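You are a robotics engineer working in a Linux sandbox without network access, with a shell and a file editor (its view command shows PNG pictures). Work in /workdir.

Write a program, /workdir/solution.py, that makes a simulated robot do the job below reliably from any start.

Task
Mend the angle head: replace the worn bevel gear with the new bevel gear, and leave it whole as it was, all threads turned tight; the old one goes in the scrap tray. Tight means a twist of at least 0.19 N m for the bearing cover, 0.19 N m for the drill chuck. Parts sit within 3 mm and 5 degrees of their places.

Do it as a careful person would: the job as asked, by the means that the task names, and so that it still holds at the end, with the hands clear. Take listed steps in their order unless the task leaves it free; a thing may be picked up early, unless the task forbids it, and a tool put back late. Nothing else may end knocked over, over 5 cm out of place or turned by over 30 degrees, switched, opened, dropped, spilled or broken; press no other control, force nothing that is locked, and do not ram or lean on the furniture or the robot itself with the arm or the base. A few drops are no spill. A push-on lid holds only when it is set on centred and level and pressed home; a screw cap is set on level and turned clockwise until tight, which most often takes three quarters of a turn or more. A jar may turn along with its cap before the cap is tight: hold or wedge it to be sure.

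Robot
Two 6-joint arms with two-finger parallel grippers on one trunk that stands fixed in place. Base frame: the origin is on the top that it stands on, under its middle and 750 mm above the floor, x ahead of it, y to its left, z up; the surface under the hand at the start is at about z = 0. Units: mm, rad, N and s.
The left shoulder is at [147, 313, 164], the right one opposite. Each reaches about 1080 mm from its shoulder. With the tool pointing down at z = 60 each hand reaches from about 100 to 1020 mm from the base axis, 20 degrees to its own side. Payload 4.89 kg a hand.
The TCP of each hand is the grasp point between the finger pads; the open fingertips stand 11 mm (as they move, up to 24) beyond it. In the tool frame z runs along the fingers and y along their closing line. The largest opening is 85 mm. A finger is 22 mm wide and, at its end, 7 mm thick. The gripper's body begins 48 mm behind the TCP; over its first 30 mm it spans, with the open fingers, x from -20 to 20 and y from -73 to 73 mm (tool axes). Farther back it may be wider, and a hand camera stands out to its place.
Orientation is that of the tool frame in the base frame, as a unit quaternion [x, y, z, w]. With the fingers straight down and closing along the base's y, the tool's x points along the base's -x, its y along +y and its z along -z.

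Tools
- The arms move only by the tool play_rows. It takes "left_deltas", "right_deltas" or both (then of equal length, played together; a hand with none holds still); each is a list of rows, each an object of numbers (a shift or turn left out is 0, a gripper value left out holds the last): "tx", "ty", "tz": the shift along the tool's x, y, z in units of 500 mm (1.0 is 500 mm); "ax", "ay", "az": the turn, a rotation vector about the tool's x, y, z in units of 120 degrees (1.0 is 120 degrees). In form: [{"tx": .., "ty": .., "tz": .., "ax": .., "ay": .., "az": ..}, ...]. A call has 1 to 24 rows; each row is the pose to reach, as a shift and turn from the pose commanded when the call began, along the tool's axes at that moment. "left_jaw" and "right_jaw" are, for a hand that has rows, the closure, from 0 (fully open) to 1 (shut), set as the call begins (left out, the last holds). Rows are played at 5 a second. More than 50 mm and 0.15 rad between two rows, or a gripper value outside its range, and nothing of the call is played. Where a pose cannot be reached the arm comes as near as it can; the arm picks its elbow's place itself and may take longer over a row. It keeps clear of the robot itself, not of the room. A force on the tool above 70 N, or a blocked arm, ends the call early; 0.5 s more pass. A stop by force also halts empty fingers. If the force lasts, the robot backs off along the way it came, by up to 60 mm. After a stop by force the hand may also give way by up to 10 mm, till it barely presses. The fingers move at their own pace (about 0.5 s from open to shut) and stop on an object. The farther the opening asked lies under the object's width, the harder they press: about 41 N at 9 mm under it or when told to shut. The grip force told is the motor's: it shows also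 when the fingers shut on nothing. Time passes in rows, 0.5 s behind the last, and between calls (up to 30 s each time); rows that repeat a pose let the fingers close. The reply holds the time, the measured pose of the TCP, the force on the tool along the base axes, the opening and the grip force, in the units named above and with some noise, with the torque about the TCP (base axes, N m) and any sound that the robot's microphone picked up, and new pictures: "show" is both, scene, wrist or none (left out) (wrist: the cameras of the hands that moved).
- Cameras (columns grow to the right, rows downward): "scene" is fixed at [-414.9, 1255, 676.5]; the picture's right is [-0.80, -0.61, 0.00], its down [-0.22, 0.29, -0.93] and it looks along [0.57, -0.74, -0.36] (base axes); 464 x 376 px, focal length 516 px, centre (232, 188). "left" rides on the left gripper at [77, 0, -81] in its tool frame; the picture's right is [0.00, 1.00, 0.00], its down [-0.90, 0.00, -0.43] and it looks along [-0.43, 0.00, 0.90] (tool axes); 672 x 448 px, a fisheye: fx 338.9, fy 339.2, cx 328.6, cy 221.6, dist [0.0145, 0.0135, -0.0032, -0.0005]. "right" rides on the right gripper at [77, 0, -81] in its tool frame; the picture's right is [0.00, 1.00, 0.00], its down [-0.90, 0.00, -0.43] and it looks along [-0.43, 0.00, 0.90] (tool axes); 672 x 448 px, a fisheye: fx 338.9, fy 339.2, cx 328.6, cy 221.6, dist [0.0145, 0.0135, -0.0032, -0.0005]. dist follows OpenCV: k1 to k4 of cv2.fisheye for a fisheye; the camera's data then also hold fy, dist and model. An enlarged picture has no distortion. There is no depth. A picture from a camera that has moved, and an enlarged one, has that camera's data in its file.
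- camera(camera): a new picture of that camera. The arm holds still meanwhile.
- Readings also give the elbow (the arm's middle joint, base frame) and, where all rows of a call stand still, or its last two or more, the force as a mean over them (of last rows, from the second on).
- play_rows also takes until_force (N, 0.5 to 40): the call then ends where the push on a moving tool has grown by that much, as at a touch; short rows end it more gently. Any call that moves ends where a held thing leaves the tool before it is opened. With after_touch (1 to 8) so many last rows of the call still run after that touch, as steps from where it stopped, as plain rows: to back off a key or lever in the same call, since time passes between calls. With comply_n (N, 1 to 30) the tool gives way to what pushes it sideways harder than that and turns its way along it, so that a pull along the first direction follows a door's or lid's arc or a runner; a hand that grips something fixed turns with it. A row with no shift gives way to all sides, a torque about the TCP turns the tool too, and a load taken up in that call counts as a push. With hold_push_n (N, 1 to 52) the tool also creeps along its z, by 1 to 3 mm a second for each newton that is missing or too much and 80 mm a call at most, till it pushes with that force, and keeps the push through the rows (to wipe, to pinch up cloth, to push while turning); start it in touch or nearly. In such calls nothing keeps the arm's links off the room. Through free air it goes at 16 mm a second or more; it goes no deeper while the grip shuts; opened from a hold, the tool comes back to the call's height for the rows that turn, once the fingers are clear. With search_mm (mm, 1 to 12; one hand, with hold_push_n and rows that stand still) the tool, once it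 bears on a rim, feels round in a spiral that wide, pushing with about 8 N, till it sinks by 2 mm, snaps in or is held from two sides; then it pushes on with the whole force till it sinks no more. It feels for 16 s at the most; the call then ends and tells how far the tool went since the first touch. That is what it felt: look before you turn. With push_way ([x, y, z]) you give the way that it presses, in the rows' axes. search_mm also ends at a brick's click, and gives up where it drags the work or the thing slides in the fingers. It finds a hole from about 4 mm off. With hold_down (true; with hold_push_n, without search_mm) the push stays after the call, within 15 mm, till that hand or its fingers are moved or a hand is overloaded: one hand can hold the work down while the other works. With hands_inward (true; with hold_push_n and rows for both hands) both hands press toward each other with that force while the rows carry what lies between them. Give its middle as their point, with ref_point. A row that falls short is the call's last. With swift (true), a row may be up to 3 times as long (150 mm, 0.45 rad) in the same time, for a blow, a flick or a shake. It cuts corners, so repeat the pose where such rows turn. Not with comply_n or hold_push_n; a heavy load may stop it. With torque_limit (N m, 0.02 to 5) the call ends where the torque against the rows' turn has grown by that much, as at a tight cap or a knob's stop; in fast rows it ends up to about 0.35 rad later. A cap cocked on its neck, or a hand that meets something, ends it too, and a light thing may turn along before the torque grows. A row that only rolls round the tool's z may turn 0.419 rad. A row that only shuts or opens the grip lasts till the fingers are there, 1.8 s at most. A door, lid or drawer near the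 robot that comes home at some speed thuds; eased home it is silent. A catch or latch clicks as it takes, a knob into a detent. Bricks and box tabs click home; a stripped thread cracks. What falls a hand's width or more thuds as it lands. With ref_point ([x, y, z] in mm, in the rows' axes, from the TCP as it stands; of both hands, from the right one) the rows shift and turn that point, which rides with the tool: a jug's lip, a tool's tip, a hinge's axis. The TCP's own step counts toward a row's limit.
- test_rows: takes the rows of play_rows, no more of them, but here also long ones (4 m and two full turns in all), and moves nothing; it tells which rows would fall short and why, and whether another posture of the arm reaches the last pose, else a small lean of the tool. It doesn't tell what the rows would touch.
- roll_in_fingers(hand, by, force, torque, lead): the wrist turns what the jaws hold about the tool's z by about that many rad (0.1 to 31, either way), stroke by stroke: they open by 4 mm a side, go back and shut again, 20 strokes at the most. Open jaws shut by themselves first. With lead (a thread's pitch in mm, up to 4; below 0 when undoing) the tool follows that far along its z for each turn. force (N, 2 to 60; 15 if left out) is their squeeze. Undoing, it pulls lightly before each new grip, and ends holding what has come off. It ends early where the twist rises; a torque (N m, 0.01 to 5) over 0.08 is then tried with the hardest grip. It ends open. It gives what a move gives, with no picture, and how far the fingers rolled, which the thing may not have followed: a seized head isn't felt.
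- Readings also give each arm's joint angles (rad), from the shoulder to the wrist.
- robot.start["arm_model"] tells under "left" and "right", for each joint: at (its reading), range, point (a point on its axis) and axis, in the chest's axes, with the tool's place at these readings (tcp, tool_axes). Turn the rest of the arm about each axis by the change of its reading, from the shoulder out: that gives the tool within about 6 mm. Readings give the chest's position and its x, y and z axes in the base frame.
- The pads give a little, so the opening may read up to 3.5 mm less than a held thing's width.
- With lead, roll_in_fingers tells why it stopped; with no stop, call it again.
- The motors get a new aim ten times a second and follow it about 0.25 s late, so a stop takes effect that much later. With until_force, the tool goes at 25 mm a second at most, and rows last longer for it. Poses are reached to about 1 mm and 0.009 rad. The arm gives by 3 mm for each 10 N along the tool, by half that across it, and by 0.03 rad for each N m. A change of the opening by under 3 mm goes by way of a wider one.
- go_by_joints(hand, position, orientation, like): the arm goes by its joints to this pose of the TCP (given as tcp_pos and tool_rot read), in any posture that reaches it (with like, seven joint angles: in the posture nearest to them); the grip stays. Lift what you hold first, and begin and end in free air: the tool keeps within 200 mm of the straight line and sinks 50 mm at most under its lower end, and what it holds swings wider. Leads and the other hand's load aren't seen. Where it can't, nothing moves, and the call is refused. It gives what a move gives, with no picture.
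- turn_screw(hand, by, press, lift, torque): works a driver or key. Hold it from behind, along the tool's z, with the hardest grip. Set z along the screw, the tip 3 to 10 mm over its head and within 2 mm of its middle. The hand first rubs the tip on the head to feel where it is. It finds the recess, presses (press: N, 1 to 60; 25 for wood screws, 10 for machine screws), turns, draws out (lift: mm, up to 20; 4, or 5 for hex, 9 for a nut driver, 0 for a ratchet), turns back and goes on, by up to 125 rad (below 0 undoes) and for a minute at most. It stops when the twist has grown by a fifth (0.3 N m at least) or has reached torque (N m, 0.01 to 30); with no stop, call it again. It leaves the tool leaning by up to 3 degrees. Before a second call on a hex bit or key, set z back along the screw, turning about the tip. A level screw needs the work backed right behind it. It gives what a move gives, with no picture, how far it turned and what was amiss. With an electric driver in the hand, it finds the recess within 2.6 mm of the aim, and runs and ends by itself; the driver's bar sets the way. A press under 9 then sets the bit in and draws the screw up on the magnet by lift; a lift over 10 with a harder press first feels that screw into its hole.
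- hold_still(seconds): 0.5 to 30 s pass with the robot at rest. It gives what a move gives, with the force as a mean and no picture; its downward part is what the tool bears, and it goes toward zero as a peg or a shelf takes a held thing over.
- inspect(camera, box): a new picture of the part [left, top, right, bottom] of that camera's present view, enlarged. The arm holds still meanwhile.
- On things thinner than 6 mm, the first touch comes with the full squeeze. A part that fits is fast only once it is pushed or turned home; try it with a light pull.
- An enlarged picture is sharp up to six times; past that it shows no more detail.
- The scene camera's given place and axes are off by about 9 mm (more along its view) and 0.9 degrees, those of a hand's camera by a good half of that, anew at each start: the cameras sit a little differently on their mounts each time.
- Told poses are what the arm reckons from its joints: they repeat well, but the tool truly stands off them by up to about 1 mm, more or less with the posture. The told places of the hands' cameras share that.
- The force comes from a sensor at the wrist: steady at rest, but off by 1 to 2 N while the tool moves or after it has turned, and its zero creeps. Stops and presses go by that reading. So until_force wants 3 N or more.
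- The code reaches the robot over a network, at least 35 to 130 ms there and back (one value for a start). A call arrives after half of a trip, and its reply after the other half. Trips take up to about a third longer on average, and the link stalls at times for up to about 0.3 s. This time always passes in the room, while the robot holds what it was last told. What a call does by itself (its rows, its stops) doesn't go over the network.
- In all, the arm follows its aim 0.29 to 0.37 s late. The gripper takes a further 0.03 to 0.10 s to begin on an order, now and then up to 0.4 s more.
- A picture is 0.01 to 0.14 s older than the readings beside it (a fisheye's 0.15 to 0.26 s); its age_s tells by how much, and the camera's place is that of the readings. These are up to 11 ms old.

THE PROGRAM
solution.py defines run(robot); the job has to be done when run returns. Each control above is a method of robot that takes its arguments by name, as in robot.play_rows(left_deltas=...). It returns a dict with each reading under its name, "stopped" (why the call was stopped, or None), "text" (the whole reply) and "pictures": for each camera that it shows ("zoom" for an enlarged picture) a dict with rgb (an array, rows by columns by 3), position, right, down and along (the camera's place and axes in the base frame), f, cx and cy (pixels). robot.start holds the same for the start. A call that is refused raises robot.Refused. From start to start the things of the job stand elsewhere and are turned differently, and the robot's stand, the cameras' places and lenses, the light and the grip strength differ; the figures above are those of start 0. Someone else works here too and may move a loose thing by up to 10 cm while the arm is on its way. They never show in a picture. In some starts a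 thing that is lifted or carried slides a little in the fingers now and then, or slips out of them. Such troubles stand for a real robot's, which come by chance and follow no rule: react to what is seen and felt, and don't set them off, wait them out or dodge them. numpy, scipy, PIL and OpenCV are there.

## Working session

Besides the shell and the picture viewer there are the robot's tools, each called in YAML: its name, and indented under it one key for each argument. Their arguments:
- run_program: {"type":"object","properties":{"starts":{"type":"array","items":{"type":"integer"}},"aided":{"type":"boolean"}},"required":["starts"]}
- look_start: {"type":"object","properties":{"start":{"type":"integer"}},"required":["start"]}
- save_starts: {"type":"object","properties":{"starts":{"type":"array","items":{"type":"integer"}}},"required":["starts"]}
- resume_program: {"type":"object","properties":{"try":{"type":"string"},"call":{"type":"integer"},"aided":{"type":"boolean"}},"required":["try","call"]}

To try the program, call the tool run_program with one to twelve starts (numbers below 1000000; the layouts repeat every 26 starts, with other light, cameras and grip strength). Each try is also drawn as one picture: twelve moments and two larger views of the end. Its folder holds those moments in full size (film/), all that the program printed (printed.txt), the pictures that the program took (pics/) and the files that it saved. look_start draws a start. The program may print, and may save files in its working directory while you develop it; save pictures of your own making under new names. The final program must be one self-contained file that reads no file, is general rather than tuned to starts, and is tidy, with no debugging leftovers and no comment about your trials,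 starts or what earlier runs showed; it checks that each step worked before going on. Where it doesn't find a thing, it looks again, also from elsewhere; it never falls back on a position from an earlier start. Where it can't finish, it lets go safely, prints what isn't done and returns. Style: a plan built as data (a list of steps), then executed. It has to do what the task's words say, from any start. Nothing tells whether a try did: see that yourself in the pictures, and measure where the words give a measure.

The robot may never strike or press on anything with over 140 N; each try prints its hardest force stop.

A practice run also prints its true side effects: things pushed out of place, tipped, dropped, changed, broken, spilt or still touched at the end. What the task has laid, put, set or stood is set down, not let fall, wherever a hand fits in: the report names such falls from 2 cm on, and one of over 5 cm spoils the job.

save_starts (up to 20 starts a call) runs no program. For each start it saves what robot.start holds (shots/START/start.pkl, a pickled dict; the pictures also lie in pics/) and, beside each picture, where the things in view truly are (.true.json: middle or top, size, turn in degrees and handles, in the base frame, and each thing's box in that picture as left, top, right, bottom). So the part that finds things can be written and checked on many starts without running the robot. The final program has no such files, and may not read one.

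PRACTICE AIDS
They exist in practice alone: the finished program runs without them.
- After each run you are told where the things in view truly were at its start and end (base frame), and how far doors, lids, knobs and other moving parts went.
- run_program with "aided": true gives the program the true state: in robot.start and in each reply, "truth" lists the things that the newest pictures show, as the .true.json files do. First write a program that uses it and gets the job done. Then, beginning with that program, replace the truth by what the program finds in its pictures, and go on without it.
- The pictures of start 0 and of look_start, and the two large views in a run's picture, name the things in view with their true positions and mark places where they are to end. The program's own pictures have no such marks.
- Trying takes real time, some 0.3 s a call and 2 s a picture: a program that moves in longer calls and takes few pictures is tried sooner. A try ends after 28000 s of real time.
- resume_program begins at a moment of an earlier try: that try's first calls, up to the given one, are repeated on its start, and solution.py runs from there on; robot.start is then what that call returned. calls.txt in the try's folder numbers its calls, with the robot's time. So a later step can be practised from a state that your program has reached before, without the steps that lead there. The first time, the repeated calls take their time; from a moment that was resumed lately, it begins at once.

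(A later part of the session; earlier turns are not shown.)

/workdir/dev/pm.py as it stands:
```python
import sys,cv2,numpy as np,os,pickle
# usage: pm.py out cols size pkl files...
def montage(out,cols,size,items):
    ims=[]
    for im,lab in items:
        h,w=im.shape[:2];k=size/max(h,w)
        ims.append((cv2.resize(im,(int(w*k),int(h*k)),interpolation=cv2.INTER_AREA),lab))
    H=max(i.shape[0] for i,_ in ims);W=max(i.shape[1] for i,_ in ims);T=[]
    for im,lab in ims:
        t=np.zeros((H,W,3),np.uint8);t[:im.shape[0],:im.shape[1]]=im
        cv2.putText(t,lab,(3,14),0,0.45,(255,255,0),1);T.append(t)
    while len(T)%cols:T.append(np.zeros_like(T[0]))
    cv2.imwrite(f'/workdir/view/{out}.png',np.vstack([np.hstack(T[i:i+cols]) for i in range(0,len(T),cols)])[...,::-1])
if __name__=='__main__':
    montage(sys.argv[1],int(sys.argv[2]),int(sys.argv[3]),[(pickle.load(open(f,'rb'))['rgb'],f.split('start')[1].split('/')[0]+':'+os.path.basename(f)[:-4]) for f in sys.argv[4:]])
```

```bash
cd /workdir; cat src/50_arm.py src/55_turn.py src/70_plan.py
```

```text
# ---------------------------------------------------------------------------- moving

class Arm:
    """The right arm and its camera. Rows count from the commanded pose, so that is kept as aim."""

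    def __init__(self, robot):
        self.robot, self.readings = robot, dict(robot.start)
        self.aim = self.pose
        self.lens = robot.start["pictures"]["right"]
        self.mount, self.grey = np.eye(4), np.full(3, 128.0)
        self.camera = inverse(self.pose) @ self.view(self.lens).told

    @property
    def pose(self):
        return frame(Rotation.from_quat(self.readings["right_tool_rot"]).as_matrix(),
                     self.readings["right_tcp_pos"])

    @property
    def opening(self):
        return float(np.clip(self.readings["right_width"], 0, 85))

    def twist(self, axis):
        """The torque on the hand round an upright axis, in N m."""
        x, y = (self.pose[:2, 3] - axis) / 1000
        force = self.readings["right_force"]
        return self.readings["right_ft_torque"][2] + x * force[1] - y * force[0]

    def call(self, name, **arguments):
        try:
            reply = getattr(self.robot, name)(**arguments)
        except self.robot.Refused as refusal:
            raise Setback(f"{name} was refused: {refusal}") from None
        self.readings.update(reply)
        return reply

    def view(self, picture):
        view = View(picture, self.mount, self.grey)
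        for box in finger_boxes(self.opening) + [PALM]:
            view.hide(carry(self.pose, list(itertools.product(*np.add(box, (-0.7, 0.7))))))
        return view

    def look(self, balance=False):
        """A wide view; with balance, its middle is taken to show mostly bare bench."""
        picture = self.call("camera", camera="right")["pictures"]["right"]
        if balance:
            self.grey = np.median(picture["rgb"][100:330, 200:450].reshape(-1, 3), axis=0)
        return self.view(picture)

    def zoom(self, point, radius, part):
        """An enlarged view of what lies within the radius of a point."""
        camera = self.pose @ self.camera @ self.mount
        distance = gap(point, camera[:3, 3])
        size = np.array(self.lens["rgb"].shape[1::-1])
        half = int(np.clip(radius * self.lens["f"] / distance, 40, 200))
        middle = np.clip(project(self.lens, camera, point), half, size - half).astype(int)
        box = [int(edge) for edge in (*(middle - half), *(middle + half))]
        view = self.view(self.call("inspect", camera="right", box=box)["pictures"]["zoom"])
        if part in (WORN_GEAR, NEW_GEAR):
            view.fill_teeth(part.shape.colour, distance)
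        return view

    def rows(self, poses):
        rows, previous = [], np.zeros(3)
        for pose in poses:
            step = inverse(self.aim) @ pose
            swing = rotvec(step)
            swing = previous = min(swing, swing - math.tau * unit(swing), key=lambda v: gap(v, previous))
            numbers = np.r_[step[:3, 3] / 500, swing / math.radians(120)]
            rows.append(dict(zip(("tx", "ty", "tz", "ax", "ay", "az"), numbers.round(7).tolist())))
        return rows

    def allows(self, poses):
        """Whether the arm gets through these poses without meeting the robot itself."""
        some = [poses[i] for i in np.unique(np.linspace(0, len(poses) - 1, 16).round().astype(int))]
        return "fall short" not in self.call("test_rows", right_deltas=self.rows(some))["text"]

    def play(self, poses, opening=None, **options):
        """One call's worth of poses. Tells whether a limit given in the options ended it."""
        if opening is not None:
            options["right_jaw"] = float(np.clip(1 - opening / 85, 0, 1))
        reply = self.call("play_rows", right_deltas=self.rows(poses), **options)
        stopped, short = reply["stopped"] or "", "out of reach" in reply["text"]
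        if "commanded pose" in stopped or short or "hold_push_n" in options:
            self.aim = self.pose
        elif stopped:
            self.aim = shift(z=self.pose[2, 3] - poses[-1][2, 3]) @ poses[-1]
        else:
            self.aim = poses[-1]
        if short or (stopped and "asked" not in stopped):
            raise Setback(stopped or "the arm fell short")
        return bool(stopped)

    def move(self, goal, stride=40, **options):
        """Go straight to a pose, so many mm a row."""
        poses = between(self.aim, goal, stride)
        batch = 12 if np.linalg.norm(poses[0, :3, :3] - self.aim[:3, :3]) > 0.09 else 24
        return any(self.play(poses[i:i + batch], **options) for i in range(0, len(poses), batch))

    def feel(self, rise, force):
        """Go up or down slowly; tells whether something stood against it."""
        return self.move(shift(z=rise) @ self.aim, stride=4 if abs(rise) > 30 else 2, until_force=force)

    def jaws(self, opening, rows=1):
        self.play([self.aim] * rows, opening)

    def trust_readings(self, share):
        """In free air, take part of the difference between aim and reading as the aim's error."""
        error = inverse(self.aim) @ self.pose
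        self.aim = self.aim @ nudge(share * np.r_[error[:3, 3], rotvec(error)])

    def line_up(self, goal):
        """Go to a pose near by, as exactly as the arm can."""
        for _ in range(4):
            self.play([*between(self.aim, goal, 15), goal])
            if gap(self.pose[:2, 3], goal[:2, 3]) < 0.4:
                break
            self.trust_readings(0.5)


def fold_left_arm(arm):
    """Tuck the left arm up and swing it back, which turns its shoulder away from the work."""
    model = arm.robot.start["arm_model"]["left"]
    now, back = arm.readings["left_joint angles"][0], 2.2
    for swing in np.linspace(now, back, 1 + math.ceil(abs(back - now) / 1.3)):
        angles = [float(swing), -0.55, 0.0, 1.65, 1.1, math.pi / 2, 0.0]
        pose = shift(*arm.readings["chest position"])
        for axis, point, was, angle in zip(model["axis"], model["point"], model["at"], angles):
            pose = pose @ about(point, turn(*np.multiply(axis, angle - was)))
        pose = pose @ frame(np.transpose(model["tool_axes"]), model["tcp"])
        arm.call("go_by_joints", hand="left", position=pose[:3, 3].tolist(), like=angles,
                 orientation=Rotation.from_matrix(pose[:3, :3]).as_quat().tolist())
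    if abs(arm.readings["left_joint angles"][0] - back) > 0.2:
        raise Setback("the left arm didn't swing back")


class Turning:
    """Turns a threaded part stroke by stroke: grip, swing round the spindle, open, swing back."""

    TWIST, LEAST_TWIST = 0.3, 0.25       # N m to tighten with, and to accept; the task asks for 0.19

    def __init__(self, arm, part, axis, height, hand, first, last):
        self.arm, self.part, self.axis, self.height = arm, part, axis, height
        self.hand, self.first, self.last = hand, first, last
        self.width, self.stroke = part.grips[0].width, last - first
        self.rate = 0.41 if hand[2, 2] < -0.9999 else 0.14
        self.feed = part.pitch * self.stroke / math.tau
        self.most_strokes = math.ceil((part.thread + 2.5 * part.pitch) / self.feed)

    def stance(self, heading):
        return shift(*self.axis, self.height) @ turn(z=heading) @ self.hand

    def held(self):
        """The pose that the part would have if it were fixed in the hand."""
        return self.arm.pose @ inverse(self.hand)

    def swing(self, start, angle, rise=0.0, rate=None):
        shares = np.linspace(0, 1, 1 + math.ceil(abs(angle) / (rate or self.rate)))
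        return [start @ inverse(self.hand) @ shift(z=s * rise) @ turn(z=s * angle) @ self.hand
                for s in shares]

    def regrip(self, heading, squeeze):
        arm, aimed = self.arm, self.arm.aim @ inverse(self.hand)
        middle = (self.first + self.last) / 2
        now = middle + wrap(math.atan2(aimed[1, 0], aimed[0, 0]) - middle)
        arm.jaws(self.width + 9)
        arm.play(self.swing(self.stance(now), heading - now))
        arm.trust_readings(0.5)
        arm.jaws(self.width - squeeze)
        if abs(arm.opening - self.width) > 3:
            raise Setback(f"the fingers didn't close on the {self.part.name}")

    def centre(self, before, after):
        """The gripped part has pulled the hand round its true axis: move the estimate there."""
        spin = (after @ inverse(before))[:2, :2]
        centre = np.linalg.solve(np.eye(2) - spin, after[:2, 3] - spin @ before[:2, 3])
        self.axis += 0.4 * np.clip(centre - self.axis, -2, 2)

    def undo(self):
        """Unscrew till the part follows a light pull, and leave it resting on the spindle."""
        arm, part, pull = self.arm, self.part, 3.5
        for count in range(self.most_strokes):
            self.regrip(self.first, squeeze=8 if count else 12)
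            before = self.held()
            if count == 0:
                arm.play(self.swing(arm.aim, 0.1, rate=0.025))
            poses = self.swing(arm.aim, self.stroke - 0.1 * (count == 0), self.feed)
            arm.play(poses[1:] + [shift(z=pull) @ poses[-1]] * 3)
            if self.held()[2, 3] - before[2, 3] > self.feed + 0.65 * pull:
                arm.move(shift(z=-pull) @ arm.aim)
                arm.jaws(self.width + 16)
                return
            self.centre(before, self.held())
            self.height = min(self.height + self.feed, part.seat + part.thread)
        raise Setback(f"the {part.name} doesn't come off its thread")

    def do_up(self):
        """Run the part down with a light grip, then tighten it with a firm one. Gives the twist."""
        arm, part = self.arm, self.part
        for _ in range(self.most_strokes):
            self.regrip(self.last, squeeze=4.5)
            before = self.held()
            if not arm.play(self.swing(arm.aim, -self.stroke, -self.feed - 1)[1:], torque_limit=0.2):
                self.centre(before, self.held())
                self.height = max(self.height - self.feed, part.seat)
                continue
            self.regrip((self.first + self.last) / 2 + 0.22, squeeze=12)
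            arm.play([arm.aim] * 3)
            slack = arm.twist(self.axis)
            if arm.play(self.swing(arm.aim, -0.44, rate=0.02)[1:], torque_limit=self.TWIST):
                arm.play([arm.aim] * 3)
                twist = abs(arm.twist(self.axis) - slack)
                if twist >= self.LEAST_TWIST:
                    arm.jaws(self.width + 16)
                    return twist
        raise Setback(f"the {part.name} doesn't get tight")


PLAN = [
    (Job.make_room,),
    (Job.survey,),
    (Job.find_spindle,),
    (Job.have_ready, NEW_GEAR),
    (Job.take_off, CHUCK),
    (Job.take_off, COVER),
    (Job.take_off, BEARING),
    (Job.scrap, WORN_GEAR),
    (Job.put_on, NEW_GEAR),
    (Job.put_on, BEARING),
    (Job.put_on, COVER),
    (Job.screw_tight, COVER),
    (Job.put_on, CHUCK),
    (Job.screw_tight, CHUCK),
    (Job.scrap, WORN_GEAR),
    (Job.withdraw,),
]
ATTEMPTS = 6


def describe(step):
    action, *parts = step
    return action.__doc__.format(*(part.name for part in parts))


def attempt(job, step):
    """Do one step, starting it afresh after each setback. Tells whether it got done."""
    action, *parts = step
    for _ in range(ATTEMPTS):
        try:
            action(job, *parts)
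            return True
        except Setback as setback:
            print(f"Setback in '{describe(step)}': {setback}")
        try:
            job.recover()
        except Setback as setback:
            print(f"Setback while getting clear: {setback}")
    return False


def run(robot):
    job = Job(robot)
    for index, step in enumerate(PLAN):
        if not attempt(job, step):
            attempt(job, PLAN[-1])
            print("Not done:", "; ".join(describe(left) for left in PLAN[index:-1]))
            return
    print("Done: the new gear is in, the head is closed tight and the worn gear is in the tray.")
```

```bash
cd /workdir; cat src/60_job.py
```

```text
# ---------------------------------------------------------------------------- the job

OVERVIEWS = [stance((310, y, z), math.pi, -0.44) for y, z in ((170, 380), (40, 390), (290, 350))]
LOOKING_OPENING = 60
CARRY_HEIGHT = 64                # of the lowest thing in the hand, to pass over loose parts
SEEN = 0.6                       # the score from which a fit is believed


@dataclass
class Hold:
    part: Part
    grip: Grip
    opening: float               # of the fingers before and after
    pose: np.ndarray             # of the part in the tool's frame
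    start: np.ndarray            # of the hand where it picks the part up
    goal: np.ndarray             # of the part where it is to go


class Job:
    def __init__(self, robot):
        self.arm, self.bench = Arm(robot), Bench()
        self.hold = None
        self.wide_views, self.far_view = [], None

    # ---- getting about

    def load(self):
        return carry(self.hold.pose, self.hold.part.shape.skin) if self.hold else np.zeros((0, 3))

    def above(self, hand):
        """The pose over this one at which the fingers and their load are clear to move off."""
        beneath = self.bench.heights(self.hold and self.hold.part)[away(hand[:3, 3]) < 35].max()
        level = max(CARRY_HEIGHT, min(beneath, 150) + (20 if self.hold else 10))
        lowest = carry(hand, np.r_[hand_skin(40), self.load()])[:, 2].min()
        return eased(shift(z=max(0, level - lowest)) @ hand)

    def rise(self):
        self.arm.move(self.above(self.arm.aim), stride=15)

    def travel(self, goal, opening=None):
        """Go to a pose in free air by the shortest of some simple routes that is clear."""
        arm, start = self.arm, self.arm.aim
        obstacles = Obstacles(self.bench.heights(self.hold and self.hold.part))
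        straight = np.r_[[start], between(start, goal, 10)]

        def stop(share, rise, detour):
            pose = straight[round(share * (len(straight) - 1))]
            up = max(start[2, 3], goal[2, 3]) + rise - pose[2, 3]
            return eased(shift(*detour * unit(pose[:2, 3] - LEFT_BASE), up) @ pose)

        routes = [[start, goal]]
        for rise, detour in itertools.product((0, 30, 70, 130), (0, 35, 80)):
            routes += [[start, stop(share, rise, detour), goal] for share in (0.25, 0.5, 0.75)]
            routes += [[start, stop(0, rise, 0), stop(0.5, rise, detour), stop(1, rise, 0), goal]]
        routes.sort(key=lambda route: len(route) + sum(map(gap, route, route[1:])))
        for route in routes:
            path = np.concatenate([between(a, b, 8) for a, b in zip(route, route[1:])])
            tight, loose = obstacles.headroom(path, max(arm.opening, opening or 0), self.load())
            at_ends = np.array([min(gap(p[:2, 3], e[:2, 3]) for e in (start, goal)) < 30 for p in path])
            if np.all(np.where(at_ends, tight, loose - 3) > 0) and arm.allows(path):
                for pose in route[1:]:
                    arm.move(pose, stride=30 if self.hold else 45, opening=opening)
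                arm.trust_readings(0.4)
                return
        raise Setback("there is no clear way for the hand")

    # ---- looking

    def look_round(self, overview=OVERVIEWS[0]):
        """From above, bring the places of the tray and of the loose parts up to date."""
        if gap(self.arm.aim, overview) > 5:
            self.travel(overview, LOOKING_OPENING)
        view, bench = self.arm.look(), self.bench
        bench.find_tray(view)
        for part, pose in bench.poses.items():
            moves = [spot - carry(pose, part.shape.middle)[:2] for spot in bench.sightings(view, part)]
            if moves and not bench.on_spindle(part) and 15 < np.linalg.norm(moves[0]) < 130:
                bench.poses[part] = shift(*moves[0]) @ pose
        return view

    def measure(self, part, guess, far=False):
        """Look closely at where a part is thought to be, and enter its pose if it is there."""
        bench, middle = self.bench, carry(guess, part.shape.middle)
        view = self.arm.zoom(middle, 65, part)
        pose, score = None, 0.0
        if gap(middle[:2], bench.axis) < 35:
            top = min(part.seat + part.shape.height, SPINDLE_TOP)
            if part is not CHUCK:
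                view.hide(carry(shift(*bench.axis), Shape.rings([6, 6], [top, SPINDLE_TOP], 12)[0]))
            seats = [shift(*bench.axis, part.seat + rise) for rise in {0, part.thread}]
            pose, score = best_fit(part.shape, [view], seats, np.diag([0.1, 0.1, 3, 0.02, 0.02, 0]))
            pose = shift(*bench.axis, pose[2, 3])
        if score < 0.75:
            views = [view] if far or self.far_view is None else [self.far_view, view]
            loose = locate(part, views, guess, bench.floor(middle))
            pose, score = max((pose, score), loose, key=lambda found: found[1])
        self.far_view = view if far else None
        if score >= SEEN:
            bench.poses[part] = pose
        return score >= SEEN

    def find(self, part):
        """Find a part wherever it is, looking from several places if need be."""
        bench = self.bench
        for overview in OVERVIEWS:
            view = self.look_round(overview)
            guesses = [leaning(part.shape, spot, 0, 0, bench.floor(spot))
                       for spot in bench.sightings(view, part)[:4] + bench.tray_spots(part)[:1]]
            if part in bench.poses and gap(bench.poses[part][:2, 3], bench.axis) < 60:
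                guesses.insert(0, shift(*bench.axis, part.seat + part.thread))
            if any(self.measure(part, guess, far=True) for guess in guesses):
                return
        raise Setback(f"the {part.name} isn't to be found")

    def check_seated(self, part, height):
        """From over the spindle, make sure that the part sits on it at this height."""
        self.rise()
        self.far_view = None
        if not (self.measure(part, shift(*self.bench.axis, height)) and self.bench.on_spindle(part)
                and abs(self.bench.poses[part][2, 3] - height) < 2.2):
            raise Setback(f"the {part.name} doesn't sit in its place")

    # ---- picking and placing

    def choose_hold(self, part, choices):
        """A hold that works both where the part is and at a goal; the choices are lists of
        goals, the most wanted first."""
        bench, pose = self.bench, self.bench.poses[part]
        obstacles = Obstacles(bench.heights(part))

        def holds(grip, poses, opening):
            on_axis = gap(poses[0][:2, 3], bench.axis) < 10
            return obstacles.holds(grip, poses, opening, 8 + on_axis * (SPINDLE_TOP - poses[0][2, 3]))

        ways = [(grip, grip.width + slack) for grip in part.grips for slack in (18, 9)]
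        at_start = [holds(grip, [pose], opening) for grip, opening in ways]
        for goals in filter(len, choices):
            for (grip, opening), here in zip(ways, at_start):
                if here and (grip is part.grips[0] or gap(goals[0][:2, 3], bench.axis) > 10):
                    there = holds(grip, goals, opening)
                    for slant in sorted(here.keys() & there.keys(), key=lambda s: here[s][0] + there[s][0]):
                        in_tool = inverse(grip.hand(math.radians(slant)))
                        return Hold(part, grip, opening, in_tool, here[slant][1], there[slant][1] @ in_tool)
        raise Setback(f"the hand can't get a useful hold of the {part.name}")

    def pick_up(self, part, choices):
        """Take the part so that it can be brought to one of the goals that choices() gives."""
        arm, bench = self.arm, self.bench
        hold = self.choose_hold(part, choices())
        for _ in range(3):
            self.travel(self.above(hold.start), hold.opening)
            if not self.measure(part, bench.poses[part]):
                raise Setback(f"the {part.name} is no longer where it was")
            planned, hold = hold, self.choose_hold(part, choices())
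            if gap(planned.start, hold.start) < 10 and gap(planned.start[:3, :3], hold.start[:3, :3]) < 0.45:
                break
        else:
            raise Setback(f"the {part.name} looks different from each side")
        arm.move(self.above(hold.start), opening=hold.opening)
        if arm.move(hold.start, stride=4.5, until_force=8):
            raise Setback(f"the fingers met something on their way to the {part.name}")
        arm.line_up(hold.start)
        arm.jaws(hold.grip.width - 12)
        if abs(arm.opening - hold.grip.width) > 4.5:
            arm.jaws(hold.opening)
            raise Setback(f"the fingers didn't close on the {part.name}")
        self.hold = hold
        lift = SPINDLE_TOP + 6 - bench.poses[part][2, 3] if bench.on_spindle(part) else 8
        if arm.feel(lift, force=14):
            self.let_go()
            raise Setback(f"the {part.name} doesn't come free")
        self.rise()
        self.check_hold()

    def check_hold(self):
        if self.arm.opening < self.hold.grip.width - 9:
            raise Setback(f"the {self.hold.part.name} slipped out of the fingers")

    def bring(self):
        """Carry the part over its goal and see how it now sits in the fingers. Gives the pose
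        of the hand that puts it at the goal."""
        arm, hold, shape = self.arm, self.hold, self.hold.part.shape
        self.travel(self.above(hold.goal @ inverse(hold.pose)))
        self.check_hold()
        expected = arm.pose @ hold.pose
        view = arm.zoom(carry(expected, shape.middle), 48, hold.part)
        starts = [shift(z=-slide) @ expected @ about(shape.middle, turn(y=angle))
                  for angle in (0, -0.2, 0.2) for slide in (0, 3, 6, 10)]
        pose, score = best_fit(shape, [view], starts, np.diag([3, 1, 3, 0.005, 0.1, 0]))
        if score < SEEN:
            raise Setback(f"the {hold.part.name} sits badly in the fingers")
        hold.pose = inverse(arm.pose) @ pose
        return hold.goal @ inverse(hold.pose)

    def let_go(self):
        hold, self.hold = self.hold, None
        self.bench.poses[hold.part] = squared(hold.part, self.arm.pose @ hold.pose)
        self.arm.jaws(hold.opening, rows=2)

    def set_down(self):
        """Lower the part till it bears on something, let go and rise."""
        lowest = carry(self.arm.pose, self.load())[:, 2].min()
        if not self.arm.feel(-max(lowest - 14, 1), force=5):
            self.arm.feel(-22, force=4)
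        self.let_go()
        self.rise()

    def shift_part(self, part, choices):
        """Move a part to a place on the bench or in the tray, and see how it lies there."""
        self.pick_up(part, choices)
        self.arm.move(self.above(self.bring()))
        self.set_down()
        if not self.measure(part, self.bench.poses[part]):
            self.find(part)

    def standing_places(self, part):
        """Goals on the bare bench: standing up if it can be done, else a step on the way there."""
        bench, now = self.bench, lean(self.bench.poses[part])
        yield [shift(*spot) for spot in bench.free_spots(part, 68, 5)]
        spots = bench.free_spots(part, 130, 4)
        yield [shift(*spot) for spot in spots]

        def lying(angle):
            return [leaning(part.shape, spot, angle, heading)
                    for spot in spots for heading in np.arange(0, math.tau, 0.525)]

        steps = [*np.arange(0.2, min(part.rights, now), 0.2), *(a for a in part.rests[1:] if a < now - 0.5)]
        yield from map(lying, steps)
        obstacles = Obstacles(bench.heights(part))
        grip = min(part.grips, key=lambda g: g.floor if now > 2 else g.width)
        onward = obstacles.holds(grip, lying(steps[-1] if steps else 0), grip.width + 18).keys()
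        turned = lying(min(part.rests, key=lambda angle: abs(angle - now)))
        promise = [len(onward & obstacles.holds(grip, [pose], grip.width + 18).keys()) for pose in turned]
        yield from ([turned[i]] for i in np.argsort(promise)[::-1][:8])

    def stands_free(self, part):
        pose = self.bench.poses[part]
        return lean(pose) < 0.1 and pose[2, 3] < 2.5

    def stand_up(self, part):
        for _ in range(5):
            if self.stands_free(part):
                return
            self.shift_part(part, lambda: self.standing_places(part))
        raise Setback(f"the {part.name} won't stand on the bench")

    # ---- turning the threads

    def reach_for_thread(self, part):
        """Go over a part on the spindle. Gives the hand's pose in the part's frame and the
        headings between which the hand can swing round the spindle."""
        bench, grip = self.bench, part.grips[0]
        obstacles, seat = Obstacles(bench.heights(part)), shift(*bench.axis, part.seat)
        x, y = bench.axis - SHOULDER[:2]
        headings = math.atan2(y, x) - 0.15 + np.arange(-math.tau, 0, 0.05)
        options = []
        for slant in np.arange(0, 0.65, 0.1):
            hands = np.array([seat @ turn(z=heading) @ grip.hand(slant) for heading in headings])
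            clear = obstacles.headroom(hands, grip.width + 12)[0] > 1
            run = headings[largest(clear & Posture.of(shift(z=part.thread + 4) @ hands).possible)][:72]
            options.append((len(run) * (1 - slant if slant else 3), grip.hand(slant), list(run)))
        _, hand, run = max(options, key=lambda option: option[0])
        if len(run) > 10:
            self.travel(self.above(seat @ turn(z=np.mean(run)) @ hand), grip.width + 16)
        for _ in range(2):
            while len(run) > 10 and not self.arm.allows([seat @ turn(z=h) @ hand for h in run[len(run) // 2:]]):
                run = run[:-3]
            run.reverse()
        if len(run) <= 10:
            raise Setback(f"the hand has no room to turn the {part.name}")
        return hand, run[1], run[-2]

    def turning(self, part):
        hand, first, last = self.reach_for_thread(part)
        turning = Turning(self.arm, part, self.bench.axis, self.bench.poses[part][2, 3], hand, first, last)
        if self.arm.move(turning.stance((first + last) / 2), stride=4.5, until_force=8):
            raise Setback(f"the fingers met something on their way to the {part.name}")
        return turning

    # ---- the steps of the plan

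    def make_room(self):
        """fold the left arm away"""
        fold_left_arm(self.arm)
        self.arm.move(shift(z=max(0, 400 - self.arm.aim[2, 3])) @ self.arm.aim)

    def survey(self):
        """look the bench over"""
        bench, self.wide_views = self.bench, []
        for overview in OVERVIEWS[1:]:
            self.travel(overview, 85)
            self.wide_views.append(self.arm.look(balance=not self.wide_views))
            bench.find_tray(self.wide_views[-1])
        axis = bench.guess_axis(self.wide_views)
        bench.poses = {CHUCK: shift(*axis, CHUCK.seat)}
        bench.chart(self.wide_views, axis)

    def find_spindle(self):
        """measure where the spindle stands"""
        arm, bench = self.arm, self.bench
        chuck, views = bench.poses[CHUCK], []
        over = self.above(stance((*bench.axis, SPINDLE_TOP), -1.6, 0))
        for pose in [OVERVIEWS[-1]] + [over @ turn(z=roll) for roll in (-2.4, -1.0, 0.4)]:
            self.travel(pose, LOOKING_OPENING)
            views.append(arm.zoom(carry(chuck, (0, 0, 10)), 62, CHUCK))
        mount, chuck, score = calibrate(views, chuck)
        if score < SEEN:
            self.survey()
            raise Setback("the head's outline doesn't fit its pictures")
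        arm.mount = mount
        bench.poses = {part: shift(*chuck[:2, 3], part.seat) for part in (WORN_GEAR, BEARING, COVER, CHUCK)}
        for view in self.wide_views:
            view.pose = view.told @ mount
        bench.chart(self.wide_views, chuck[:2, 3].copy())

    def have_ready(self, part):
        """find the {}"""
        self.find(part)

    def take_off(self, part):
        """take the {} off and stand it aside"""
        if part.pitch and self.bench.on_spindle(part):
            self.turning(part).undo()
            self.bench.poses[part] = shift(*self.bench.axis, part.seat + part.thread)
            self.rise()
        self.find(part)
        self.stand_up(part)

    def scrap(self, part):
        """have the {} in the scrap tray"""
        bench = self.bench

        def in_tray():
            rest = min(part.rests, key=lambda angle: abs(angle - lean(bench.poses[part])))
            yield [leaning(part.shape, spot, rest, heading, 4) for spot in bench.tray_spots(part)
                   for heading in np.arange(0, math.tau, 0.8 if 0 < rest < 3 else 7)]
            yield from self.standing_places(part)

        if not any(bench.find_tray(self.look_round(overview)) for overview in OVERVIEWS):
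            raise Setback("the scrap tray isn't to be seen")
        self.find(part)
        if not bench.in_tray(part):
            self.shift_part(part, in_tray)
            self.look_round()
        if not bench.in_tray(part):
            raise Setback(f"the {part.name} isn't in the tray")

    def put_on(self, part):
        """put the {} on the spindle"""
        arm, bench, height = self.arm, self.bench, part.seat + part.thread

        def excess():
            return (arm.pose @ self.hold.pose)[2, 3] - height

        self.find(part)
        if lean(bench.poses[part]) > 0.3:
            self.stand_up(part)
        self.pick_up(part, lambda: itertools.chain([[shift(*bench.axis, height)]], self.standing_places(part)))
        if gap(self.hold.goal[:2, 3], bench.axis) > 10:
            raise Setback(f"the {part.name} needs a better hold")
        arm.line_up(shift(z=SPINDLE_TOP + 4 - height) @ self.bring())
        arm.feel(-excess() - 3, force=8)
        if excess() > 2:
            arm.play([arm.aim] * 3, hold_push_n=8, search_mm=4, push_way=(-arm.aim[2, :3]).tolist())
            arm.feel(-max(excess(), 0) - 3, force=8)
        if excess() > 2:
            raise Setback(f"the {part.name} doesn't go down the spindle")
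        self.let_go()
        self.check_seated(part, height)

    def screw_tight(self, part):
        """screw the {} tight"""
        twist = self.turning(part).do_up()
        self.check_seated(part, part.seat)
        print(f"The {part.name} is tight at {twist:.2f} N m.")

    def withdraw(self):
        """take the hand clear"""
        self.travel(OVERVIEWS[0], LOOKING_OPENING)

    # ---- after a setback

    def recover(self):
        """Get the hand empty and clear: what it still holds is set down, not dropped."""
        arm, bench, hold = self.arm, self.bench, self.hold
        if hold and arm.opening < hold.grip.width - 9:
            self.let_go()
        elif hold:
            try:
                arm.feel(self.above(arm.aim)[2, 3] - arm.aim[2, 3], force=14)
                self.rise()
                for spot in bench.free_spots(hold.part, 90, 1):
                    middle = carry(arm.aim @ hold.pose, hold.part.shape.middle)
                    self.travel(self.above(shift(*spot) @ shift(*-middle) @ arm.aim))
            finally:
                self.set_down()
        else:
            arm.jaws(min(arm.opening + 9, LOOKING_OPENING))
        self.rise()
```

```bash
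cd /workdir; cat dev/harness.py; cat dev/off.py; for s in 5 23; do echo == $s; tail -25 runs/014_start$s/log.txt | cut -c1-220; done
```

```text
# ======== development harness (not part of the solution)
import builtins, pickle, time, traceback
np.set_printoptions(precision=1, suppress=True, linewidth=250)
_log = open('log.txt', 'a'); _calls = open('moves.txt', 'a'); _S = {'n': 0, 'c': 0, 'job': None, 'truth': {}}
def log(*a):
    t = _S['job'].arm.readings.get('t') if _S['job'] else 0
    for f in (_log, _calls): builtins.print('%s c%d' % (t, _S['c']), *a, file=f, flush=True)
def print(*a): builtins.print(*[str(x)[:110] for x in a]); log('PRINT', *a)
def _h(T): return '%s hd%.2f tl%.2f' % (T[:3, 3], math.atan2(T[1, 0], T[0, 0]), math.pi - lean(T))
def _p(part, T): return '%s ln%.0f hd%.0f' % (carry(T, part.shape.middle), math.degrees(lean(T)), math.degrees(math.atan2(T[1, 2], T[0, 2])))
def _t(part):
    t = _S['truth'].get(part.name)
    return 'TRUE %s ln%s' % (t['centre'], t['tilt']) if t else ''
_call = Arm.call
def call(self, name, **k):
    r = _call(self, name, **k); _S['c'] += 1
    for t in r.get('truth') or []: _S['truth'][t['name']] = t
    L = self.readings
    ex = [l for l in r['text'].split('\n') if not l.startswith(('left_', 'right_', 'chest', 't:', 'right joints allow', 'stopped', 'stops so'))]
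    if name == 'play_rows':
        builtins.print(L['t'], 'c%d' % _S['c'], len(k['right_deltas']), _h(self.pose), 'F', L['right_force'], 'T', L['right_ft_torque'], 'w', L['right_width'], L['right_grip_force'], (r['stopped'] or '')[:90], *ex, file=_calls, flush=True)
        if ex: log('NOTE', *ex)
    if name == 'test_rows' and 'fall short' in r['text']: log('TEST', r['text'][:200])
    return r
Arm.call = call
_view = Arm.view
def view(self, picture):
    v = _view(self, picture); _S['n'] += 1; v.n = _S['n']; _S['view'] = v
    d = dict(picture); d['rgb'] = cv2.imencode('.png', d['rgb'][..., ::-1])[1]
    d.update(tool=self.pose, opening=self.opening, mount=self.mount, grey=self.grey, truth=dict(_S['truth']))
    pickle.dump(d, open('v%03d.pkl' % v.n, 'wb')); return v
Arm.view = view
def _draw(v, part, pose, tag):
    im = v.lens['rgb'].copy()
    if pose is not None:
        for u in v.project(carry(pose, part.shape.outline(carry(inverse(pose), v.pose[:3, 3]))[0])): cv2.circle(im, (int(round(u[0])), int(round(u[1]))), 2, (0, 255, 0), -1)
    cv2.imwrite('o%03d_%s.jpg' % (v.n, tag), im[..., ::-1])
def _wrap(owner, name, after):
    f = owner[name] if isinstance(owner, dict) else getattr(owner, name)
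    @functools.wraps(f)
    def g(*a, **k):
        t = time.process_time(); r = f(*a, **k); _S['dt'] = time.process_time() - t; after(r, *a, **k); return r
    owner.__setitem__(name, g) if isinstance(owner, dict) else setattr(owner, name, g)
_wrap(globals(), 'best_fit', lambda r, *a, **k: _S.update(fit=r, how='fit'))
_wrap(globals(), 'locate', lambda r, *a, **k: _S.update(fit=r, how='loc'))
def _m(r, job, part, guess, far=False, **k):
    log('measure v%d' % _S['n'], part.name, 'far' * far, r, _S['how'], '%.2f' % _S['fit'][1], _p(part, _S['fit'][0]), _t(part), '%.1fs' % _S['dt']); _draw(_S['view'], part, _S['fit'][0], part.name[-4:])
_wrap(Job, 'measure', _m)
_bring = Job.bring
def bring(job):
    h = job.hold; was = h.pose; n = _S['n']
    try: return _bring(job)
    finally:
        if _S['n'] > n:
            e = inverse(job.arm.pose @ was) @ _S['fit'][0]
            log('inhand v%d' % _S['n'], h.part.name, '%.2f' % _S['fit'][1], e[:3, 3], np.degrees(rotvec(e)), _p(h.part, _S['fit'][0]), _t(h.part)); _draw(_S['view'], h.part, _S['fit'][0], 'hand')
Job.bring = bring
_wrap(Job, 'choose_hold', lambda h, job, part, c: log('hold', h.grip.width, h.opening, _h(h.start), '->', _p(part, h.goal), _h(h.goal @ inverse(h.pose)), '%.1fs' % _S['dt']))
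_wrap(globals(), 'calibrate', lambda r, v, c: log('calib', r[0][:3, 3], np.degrees(rotvec(r[0])), 'axis', r[1][:3, 3], 'guess', c[:2, 3], '%.2f' % r[2], _t(CHUCK)))
_wrap(Turning, 'centre', lambda r, s, a, b: builtins.print('    axis', s.axis, file=_calls))
_wrap(Turning, 'undo', lambda r, s: log('undone', s.axis, 'h %.1f range %.2f %.2f rate %.2f' % (s.height, s.first, s.last, s.rate), _t(s.part)))
_wrap(Turning, 'do_up', lambda r, s: log('tight %.2f' % r, s.axis, 'h %.1f' % s.height, _t(s.part)))
def _map(job, name):
    H = job.bench.heights(); cv2.imwrite(name, cv2.applyColorMap(np.uint8(255 * np.sqrt(np.clip(H / 330, 0, 1))), cv2.COLORMAP_TURBO))
_attempt = attempt
def attempt(job, step):
    _S['job'] = job; log('STEP', describe(step)); k = PLAN.index(step)
    b = job.bench
    pickle.dump(dict(call=_S['c'], aim=job.arm.aim, mount=job.arm.mount, grey=job.arm.grey, camera=job.arm.camera, lens=dict(job.arm.lens), bench={a: (x.astype(np.float16) if a in ('robot', 'fixed') else x) for a, x in vars(b).items() if a != 'poses'}, poses={p.name: x for p, x in b.poses.items()}), open('state%02d_c%d.pkl' % (k, _S['c']), 'wb'))
    try: r = _attempt(job, step)
    except Exception: log(traceback.format_exc()); raise
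    if k == 3 or not r: _map(job, 'map%d.png' % k)
    return r
import glob,pickle,sys,os,time
sys.path.insert(0,'/workdir/dev')
for f in sorted(glob.glob('/workdir/src/[1-8]*.py')):exec(compile(open(f).read(),f,'exec'))
from pm import montage
np.set_printoptions(precision=2,suppress=True,linewidth=200)
def draw(v,shape,pose,im=None,col=(0,255,0)):
    im=v.lens['rgb'].copy() if im is None else im
    pts,_=shape.outline(carry(inverse(pose),v.pose[:3,3]))
    for u in v.project(carry(pose,pts)):cv2.circle(im,(int(round(u[0])),int(round(u[1]))),2,col,-1)
    c,_=cv2.findContours((v.clear<.5).astype(np.uint8),cv2.RETR_LIST,cv2.CHAIN_APPROX_SIMPLE);cv2.drawContours(im,c,-1,(255,0,255),1)
    return im
def lv(f,mount=None):
    d=pickle.load(open(f,'rb'));d['rgb']=np.ascontiguousarray(cv2.imdecode(d['rgb'],1)[...,::-1])
    v=View(d,d['mount'] if mount is None else mount,d['grey'])
    for box in finger_boxes(d['opening'])+[PALM]:v.hide(carry(d['tool'],list(itertools.product(*np.add(box,(-.7,.7))))))
    return v
PARTS={p.name:p for p in(CHUCK,COVER,BEARING,WORN_GEAR,NEW_GEAR)}
def lstate(f):
    S=pickle.load(open(glob.glob(f)[0],'rb'));b=Bench();vars(b).update(S['bench']);b.fixed=b.fixed.astype(float);b.robot=b.robot.astype(float);b.poses={PARTS[k]:v for k,v in S['poses'].items()};return S,b
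def mapim(b,v=None):
    H=b.heights();im=cv2.applyColorMap(np.uint8(255*np.sqrt(np.clip(H/330,0,1))),cv2.COLORMAP_TURBO)[...,::-1].copy()
    if v is not None:
        r=v.sample(v.lens['rgb'],layer(0));im=np.where((H>0)[...,None],im//3+r//3*2,r)
    return im
== 5
312.1 c193 inhand v23 ball bearing 1.00 [-0.6 -0.  -0.8] [ 0.  -0.3  0. ] [222.6 225.8  69.4] ln1 hd77 TRUE [222.0, 225.0, 69.0] ln0
321.9 c199 measure v24 ball bearing  True loc 1.00 [222.7 225.2   6.8] ln0 hd168 TRUE [222.0, 225.0, 6.0] ln0 0.1s
321.9 c199 STEP have the worn bevel gear in the scrap tray
324.9 c204 measure v27 worn bevel gear far True fit 0.76 [222.2 360.1  57.4] ln1 hd72 TRUE [222.0, 360.0, 58.0] ln0 0.1s
324.9 c204 hold 21.5 39.5 [222.2 360.1  82. ] hd-1.83 tl0.00 -> [120.  129.   15.5] ln0 hd0 [120.  129.   40.1] hd-1.57 tl0.00 0.3s
329.1 c207 measure v28 worn bevel gear  True fit 0.80 [222.3 360.1  57.2] ln1 hd113 TRUE [222.0, 360.0, 58.0] ln0 0.1s
329.1 c207 hold 21.5 39.5 [222.2 360.1  81.8] hd-1.83 tl0.00 -> [120.  129.   15.5] ln0 hd0 [120.  129.   40.1] hd-1.57 tl0.00 0.5s
347.4 c219 inhand v29 worn bevel gear 0.87 [-6.6 -0.1 -6.7] [ 0.   2.6 -0. ] [119.3 135.2  70. ] ln3 hd-91 TRUE [119.0, 129.0, 77.0] ln0
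357.8 c225 measure v30 worn bevel gear  True loc 0.93 [120.4 124.1  15.5] ln0 hd0 TRUE [120.0, 123.0, 16.0] ln0 1.1s
363.3 c229 STEP put the new bevel gear on the spindle
363.3 c231 measure v33 new bevel gear far True loc 0.95 [261.5 153.4  11.5] ln0 hd0 TRUE [261.0, 153.0, 12.0] ln0 0.1s
363.3 c231 hold 21.5 39.5 [261.5 153.4  36.1] hd-2.09 tl0.00 -> [222.2 360.1  57.5] ln0 hd0 [222.2 360.1  82.1] hd-1.83 tl0.00 0.1s
366.9 c234 measure v34 new bevel gear  True loc 1.00 [261.2 153.1  11.5] ln0 hd0 TRUE [261.0, 153.0, 12.0] ln0 0.1s
366.9 c234 hold 21.5 39.5 [261.2 153.1  36.1] hd-2.15 tl0.00 -> [222.2 360.1  57.5] ln0 hd0 [222.2 360.1  82.1] hd-1.83 tl0.00 0.1s
379.1 c243 inhand v35 new bevel gear 0.96 [-0.7  0.2 -0.3] [ 0.  -0.3 -0. ] [222.8 360.2 130.5] ln0 hd164 TRUE [223.0, 359.0, 131.0] ln0
391.8 c251 measure v36 new bevel gear  True fit 0.95 [222.3 360.1  56.8] ln1 hd130 TRUE [222.0, 360.0, 58.0] ln0 0.1s
391.8 c251 STEP put the ball bearing on the spindle
395.3 c255 measure v38 ball bearing far True loc 0.75 [ 71.4 182.8  18.5] ln55 hd180 TRUE [222.0, 225.0, 6.0] ln0 0.9s
395.3 c255 PRINT Setback in 'put the ball bearing on the spindle': the hand can't get a useful hold of the ball bearing
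398.8 c259 measure v40 ball bearing far True loc 0.78 [ 71.7 182.9  18.6] ln54 hd180 TRUE [222.0, 225.0, 6.0] ln0 0.9s
398.8 c259 PRINT Setback in 'put the ball bearing on the spindle': the hand can't get a useful hold of the ball bearing
402.3 c263 measure v42 ball bearing far True loc 0.76 [ 71.7 182.8  18.8] ln55 hd-180 TRUE [222.0, 225.0, 6.0] ln0 0.9s
402.3 c263 PRINT Setback in 'put the ball bearing on the spindle': the hand can't get a useful hold of the ball bearing
405.8 c265 STEP take the hand clear
406.9 c267 PRINT Not done: put the ball bearing on the spindle; put the bearing cover on the spindle; screw the bearing cover tight; put the drill chuck on the spindle; screw the drill chuck tight; have the worn bevel ge
== 23
317.7 c209 STEP have the worn bevel gear in the scrap tray
320.3 c214 measure v27 worn bevel gear far True fit 0.87 [222.  460.1  56.5] ln1 hd121 TRUE [222.0, 460.0, 58.0] ln0 0.1s
320.3 c214 hold 21.5 39.5 [221.9 459.7  81.9] hd-1.57 tl0.09 -> [222.   81.   15.5] ln0 hd-126 [221.8  80.6  40.9] hd-2.09 tl0.09 0.5s
325.9 c218 measure v28 worn bevel gear  True fit 0.76 [222.  460.1  57.2] ln1 hd142 TRUE [222.0, 460.0, 58.0] ln0 0.1s
325.9 c218 hold 21.5 39.5 [221.9 459.7  82.6] hd-1.57 tl0.09 -> [222.   81.   15.5] ln0 hd-126 [221.8  80.6  40.9] hd-2.09 tl0.09 0.3s
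344.3 c230 inhand v29 worn bevel gear 0.88 [-0.9 -0.4  0.3] [ 0.  -1.1  0. ] [222.1  82.3  76. ] ln1 hd52 TRUE [222.0, 81.0, 77.0] ln1
353.9 c236 measure v30 worn bevel gear  True loc 0.84 [222.5  80.4  15.5] ln0 hd0 TRUE [222.0, 80.0, 16.0] ln0 1.1s
357.9 c239 STEP put the new bevel gear on the spindle
357.9 c241 measure v33 new bevel gear far True loc 1.00 [243.9 573.4  11.5] ln0 hd0 TRUE [244.0, 574.0, 12.0] ln0 0.1s
357.9 c241 hold 21.5 39.5 [244.  569.6  38.5] hd1.59 tl0.44 -> [221.9 460.1  57.5] ln0 hd125 [225.2 458.2  84.5] hd2.62 tl0.44 0.0s
363.2 c245 measure v34 new bevel gear  True loc 0.96 [242.7 575.4  11.5] ln0 hd0 TRUE [244.0, 574.0, 12.0] ln0 0.1s
363.2 c245 hold 21.5 39.5 [242.9 571.6  38.5] hd1.62 tl0.44 -> [221.9 460.1  57.5] ln0 hd125 [225.2 458.2  84.5] hd2.62 tl0.44 0.0s
377.7 c256 inhand v35 new bevel gear 0.92 [-1.7 -0.7 -3.7] [ 0.   0.3 -0. ] [223.6 459.6 128.3] ln1 hd168 TRUE [223.0, 459.0, 132.0] ln0
386.1 c261 measure v36 new bevel gear  True fit 0.99 [221.9 460.1  58.4] ln0 hd-36 TRUE [222.0, 460.0, 58.0] ln0 0.1s
386.1 c261 STEP put the ball bearing on the spindle
388.9 c265 measure v38 ball bearing far False loc 0.52 [166.2  75.5  19. ] ln90 hd180 TRUE [345.0, 318.0, 6.0] ln0 0.9s
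388.9 c266 measure v39 ball bearing far False loc 0.36 [263.8 131.8  19.2] ln53 hd-111 TRUE [345.0, 318.0, 6.0] ln0 0.6s
388.9 c267 measure v40 ball bearing far True loc 0.83 [164.2  20.8  19. ] ln90 hd-180 TRUE [345.0, 318.0, 6.0] ln0 0.9s
388.9 c267 PRINT Setback in 'put the ball bearing on the spindle': the hand can't get a useful hold of the ball bearing
394.0 c271 measure v42 ball bearing far True loc 0.79 [164.1  21.5  19. ] ln90 hd-180 TRUE [345.0, 318.0, 6.0] ln0 0.9s
394.0 c271 PRINT Setback in 'put the ball bearing on the spindle': the hand can't get a useful hold of the ball bearing
397.5 c275 measure v44 ball bearing far True loc 0.74 [164.2  21.8  19.9] ln88 hd-180 TRUE [345.0, 318.0, 6.0] ln0 0.9s
397.5 c275 PRINT Setback in 'put the ball bearing on the spindle': the hand can't get a useful hold of the ball bearing
401.0 c277 STEP take the hand clear
402.0 c279 PRINT Not done: put the ball bearing on the spindle; put the bearing cover on the spindle; screw the bearing cover tight; put the drill chuck on the spindle; screw the drill chuck tight; have the worn bevel ge
```

```bash
cd /workdir; for s in 0 15 14; do echo == $s; tail -22 runs/014_start$s/log.txt | cut -c1-300; done; ls runs/014_start0 | head -80 | tr '\n' ' '
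```

```text
== 0
362.4 c258 inhand v29 worn bevel gear 0.83 [-1.  -0.3 -2.1] [ 0. -1.  0.] [220.6  54.8  74.1] ln1 hd72 TRUE [220.0, 54.0, 75.0] ln0
371.4 c264 measure v30 worn bevel gear  True loc 0.88 [221.2  54.2  15.5] ln0 hd0 TRUE [221.0, 54.0, 16.0] ln0 1.1s
375.3 c267 STEP put the new bevel gear on the spindle
375.3 c269 measure v33 new bevel gear far True loc 1.00 [214.8 323.9  11.5] ln0 hd0 TRUE [216.0, 324.0, 12.0] ln0 0.1s
375.3 c269 hold 21.5 39.5 [214.7 323.5  36.9] hd-1.86 tl0.09 -> [222.5 459.9  57.5] ln0 hd-90 [222.5 459.4  82.9] hd-1.57 tl0.09 0.1s
379.1 c272 measure v34 new bevel gear  True loc 1.00 [216.5 323.4  11.5] ln0 hd0 TRUE [216.0, 324.0, 12.0] ln0 0.1s
379.1 c272 hold 21.5 39.5 [216.3 323.   36.9] hd-1.88 tl0.09 -> [222.5 459.9  57.5] ln0 hd-90 [222.5 459.4  82.9] hd-1.57 tl0.09 0.1s
390.8 c282 inhand v35 new bevel gear 0.99 [-0.  -0.2  0.5] [-0.  0.  0.] [221.9 459.6 131.8] ln0 hd89 TRUE [222.0, 461.0, 131.0] ln0
408.4 c288 NOTE the right tool went since the first touch: [0.1, 0.0, -0.3]
408.4 c288 PRINT Setback in 'put the new bevel gear on the spindle': stopped in row 3 (right hand): it sank and bears again, or is held from two sides; the commanded pose is now the measured one
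431.0 c303 measure v37 new bevel gear far True loc 1.00 [ 35.4 221.9  11.5] ln0 hd0 TRUE [35.0, 223.0, 12.0] ln0 0.1s
431.0 c303 hold 21.5 39.5 [ 35.3 221.5  36.9] hd-1.86 tl0.09 -> [222.5 459.9  57.5] ln0 hd-90 [222.5 459.4  82.9] hd-1.57 tl0.09 0.1s
434.5 c306 measure v38 new bevel gear  True loc 0.99 [ 34.6 223.3  11.5] ln0 hd0 TRUE [35.0, 223.0, 12.0] ln0 0.1s
434.5 c306 hold 21.5 39.5 [ 34.5 222.8  36.9] hd-1.62 tl0.09 -> [222.5 459.9  57.5] ln0 hd-90 [222.5 459.4  82.9] hd-1.57 tl0.09 0.1s
443.8 c312 PRINT Setback in 'put the new bevel gear on the spindle': there is no clear way for the hand
459.9 c326 measure v40 new bevel gear far True loc 1.00 [ 35.5 220.9  11.5] ln0 hd0 TRUE [36.0, 223.0, 12.0] ln0 0.1s
459.9 c326 hold 21.5 39.5 [ 35.4 220.5  36.9] hd-1.86 tl0.09 -> [222.5 459.9  57.5] ln0 hd-90 [222.5 459.4  82.9] hd-1.57 tl0.09 0.1s
463.4 c329 measure v41 new bevel gear  True loc 1.00 [ 33.8 222.1  11.5] ln0 hd0 TRUE [36.0, 223.0, 12.0] ln0 0.1s
463.4 c329 hold 21.5 39.5 [ 33.8 221.7  36.9] hd-1.63 tl0.09 -> [222.5 459.9  57.5] ln0 hd-90 [222.5 459.4  82.9] hd-1.57 tl0.09 0.1s
475.8 c338 PRINT Setback in 'put the new bevel gear on the spindle': there is no clear way for the hand
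487.7 c347 STEP take the hand clear
491.6 c350 PRINT Not done: put the new bevel gear on the spindle; put the ball bearing on the spindle; put the bearing cover on the spindle; screw the bearing cover tight; put the drill chuck on the spindle; screw the drill chuck tight; have the worn bevel gear in the scrap tray
== 15
0.0 c0 STEP fold the left arm away
6.3 c3 STEP look the bench over
12.3 c9 STEP measure where the spindle stands
30.9 c23 calib [-9.9  7.6  0.5] [0.3 0.4 0.7] axis [222.4 460.1  89. ] guess [216. 459.] 0.74 TRUE [222.0, 460.0, 116.0] ln0
30.9 c23 STEP find the new bevel gear
34.5 c27 measure v9 new bevel gear far True loc 1.00 [264.3 361.6  11.5] ln0 hd0 TRUE [263.0, 362.0, 12.0] ln0 0.1s
34.5 c27 STEP take the drill chuck off and stand it aside
110.4 c68 undone [222.1 460.2] h 92.6 range -2.24 0.96 rate 0.41 TRUE [222.0, 460.0, 120.0] ln0
121.0 c75 measure v11 drill chuck far True fit 1.00 [222.2 460.2 118. ] ln0 hd29 TRUE [222.0, 460.0, 120.0] ln0 0.1s
121.0 c75 hold 37 55 [222.1 459.2 127.1] hd-1.57 tl0.09 -> [222.  282.   27.4] ln0 hd-126 [221.5 281.1  36.5] hd-2.09 tl0.09 0.2s
126.0 c79 measure v12 drill chuck  True fit 0.95 [222.3 460.1 119.3] ln1 hd64 TRUE [222.0, 460.0, 120.0] ln0 0.1s
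126.0 c79 hold 37 55 [222.1 459.2 128.4] hd-1.57 tl0.09 -> [222.  282.   27.4] ln0 hd-126 [221.5 281.1  36.5] hd-2.09 tl0.09 0.3s
139.1 c89 inhand v13 drill chuck 0.91 [0.5 0.3 1.4] [-0.1  0.1  0. ] [222.1 280.8  92.4] ln0 hd-39 TRUE [222.0, 281.0, 92.0] ln0
148.9 c95 measure v14 drill chuck  True loc 1.00 [222.3 281.3  28.3] ln0 hd-24 TRUE [222.0, 282.0, 28.0] ln0 0.1s
148.9 c95 STEP take the bearing cover off and stand it aside
148.9 c95 PRINT Setback in 'take the bearing cover off and stand it aside': the hand has no room to turn the bearing cover
151.0 c97 PRINT Setback in 'take the bearing cover off and stand it aside': the hand has no room to turn the bearing cover
152.8 c99 PRINT Setback in 'take the bearing cover off and stand it aside': the hand has no room to turn the bearing cover
154.6 c101 STEP take the hand clear
157.5 c103 PRINT Not done: take the bearing cover off and stand it aside; take the ball bearing off and stand it aside; have the worn bevel gear in the scrap tray; put the new bevel gear on the spindle; put the ball bearing on the spindle; put the bearing cover on the spindle; screw the bearing cove
== 14
0.0 c0 STEP fold the left arm away
10.2 c5 STEP look the bench over
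13.9 c11 STEP measure where the spindle stands
15.9 c14 PRINT Setback in 'measure where the spindle stands': there is no clear way for the hand
19.2 c19 PRINT Setback in 'measure where the spindle stands': there is no clear way for the hand
22.5 c24 PRINT Setback in 'measure where the spindle stands': there is no clear way for the hand
24.7 c26 STEP take the hand clear
26.2 c28 PRINT Not done: measure where the spindle stands; find the new bevel gear; take the drill chuck off and stand it aside; take the bearing cover off and stand it aside; take the ball bearing off and stand it aside; have the worn bevel gear in the scrap tray; put the new bevel gear on the spin
calls.txt film film.png log.txt map3.png map8.png moves.txt o009_gear.jpg o011_huck.jpg o012_huck.jpg o013_hand.jpg o014_huck.jpg o016_over.jpg o017_over.jpg o018_hand.jpg o019_over.jpg o021_ring.jpg o022_ring.jpg o023_hand.jpg o024_ring.jpg o027_gear.jpg o028_gear.jpg o029_hand.jpg o030_gear.jpg o033_gear.jpg o034_gear.jpg o035_hand.jpg o037_gear.jpg o038_gear.jpg o040_gear.jpg o041_gear.jpg pics printed.txt solution.py state00_c0.pkl state01_c5.pkl state02_c11.pkl state03_c25.pkl state04_c29.pkl state05_c96.pkl state06_c214.pkl state07_c238.pkl state08_c267.pkl state15_c347.pkl v001.pkl v002.pkl v003.pkl v004.pkl v005.pkl v006.pkl v007.pkl v008.pkl v009.pkl v010.pkl v011.pkl v012.pkl v013.pkl v014.pkl v015.pkl v016.pkl v017.pkl v018.pkl v019.pkl v020.pkl v021.pkl v022.pkl v023.pkl v024.pkl v025.pkl v026.pkl v027.pkl v028.pkl v029.pkl v030.pkl v031.pkl v032.pkl v033.pkl v034.pkl v035.pkl v036.pkl 
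```

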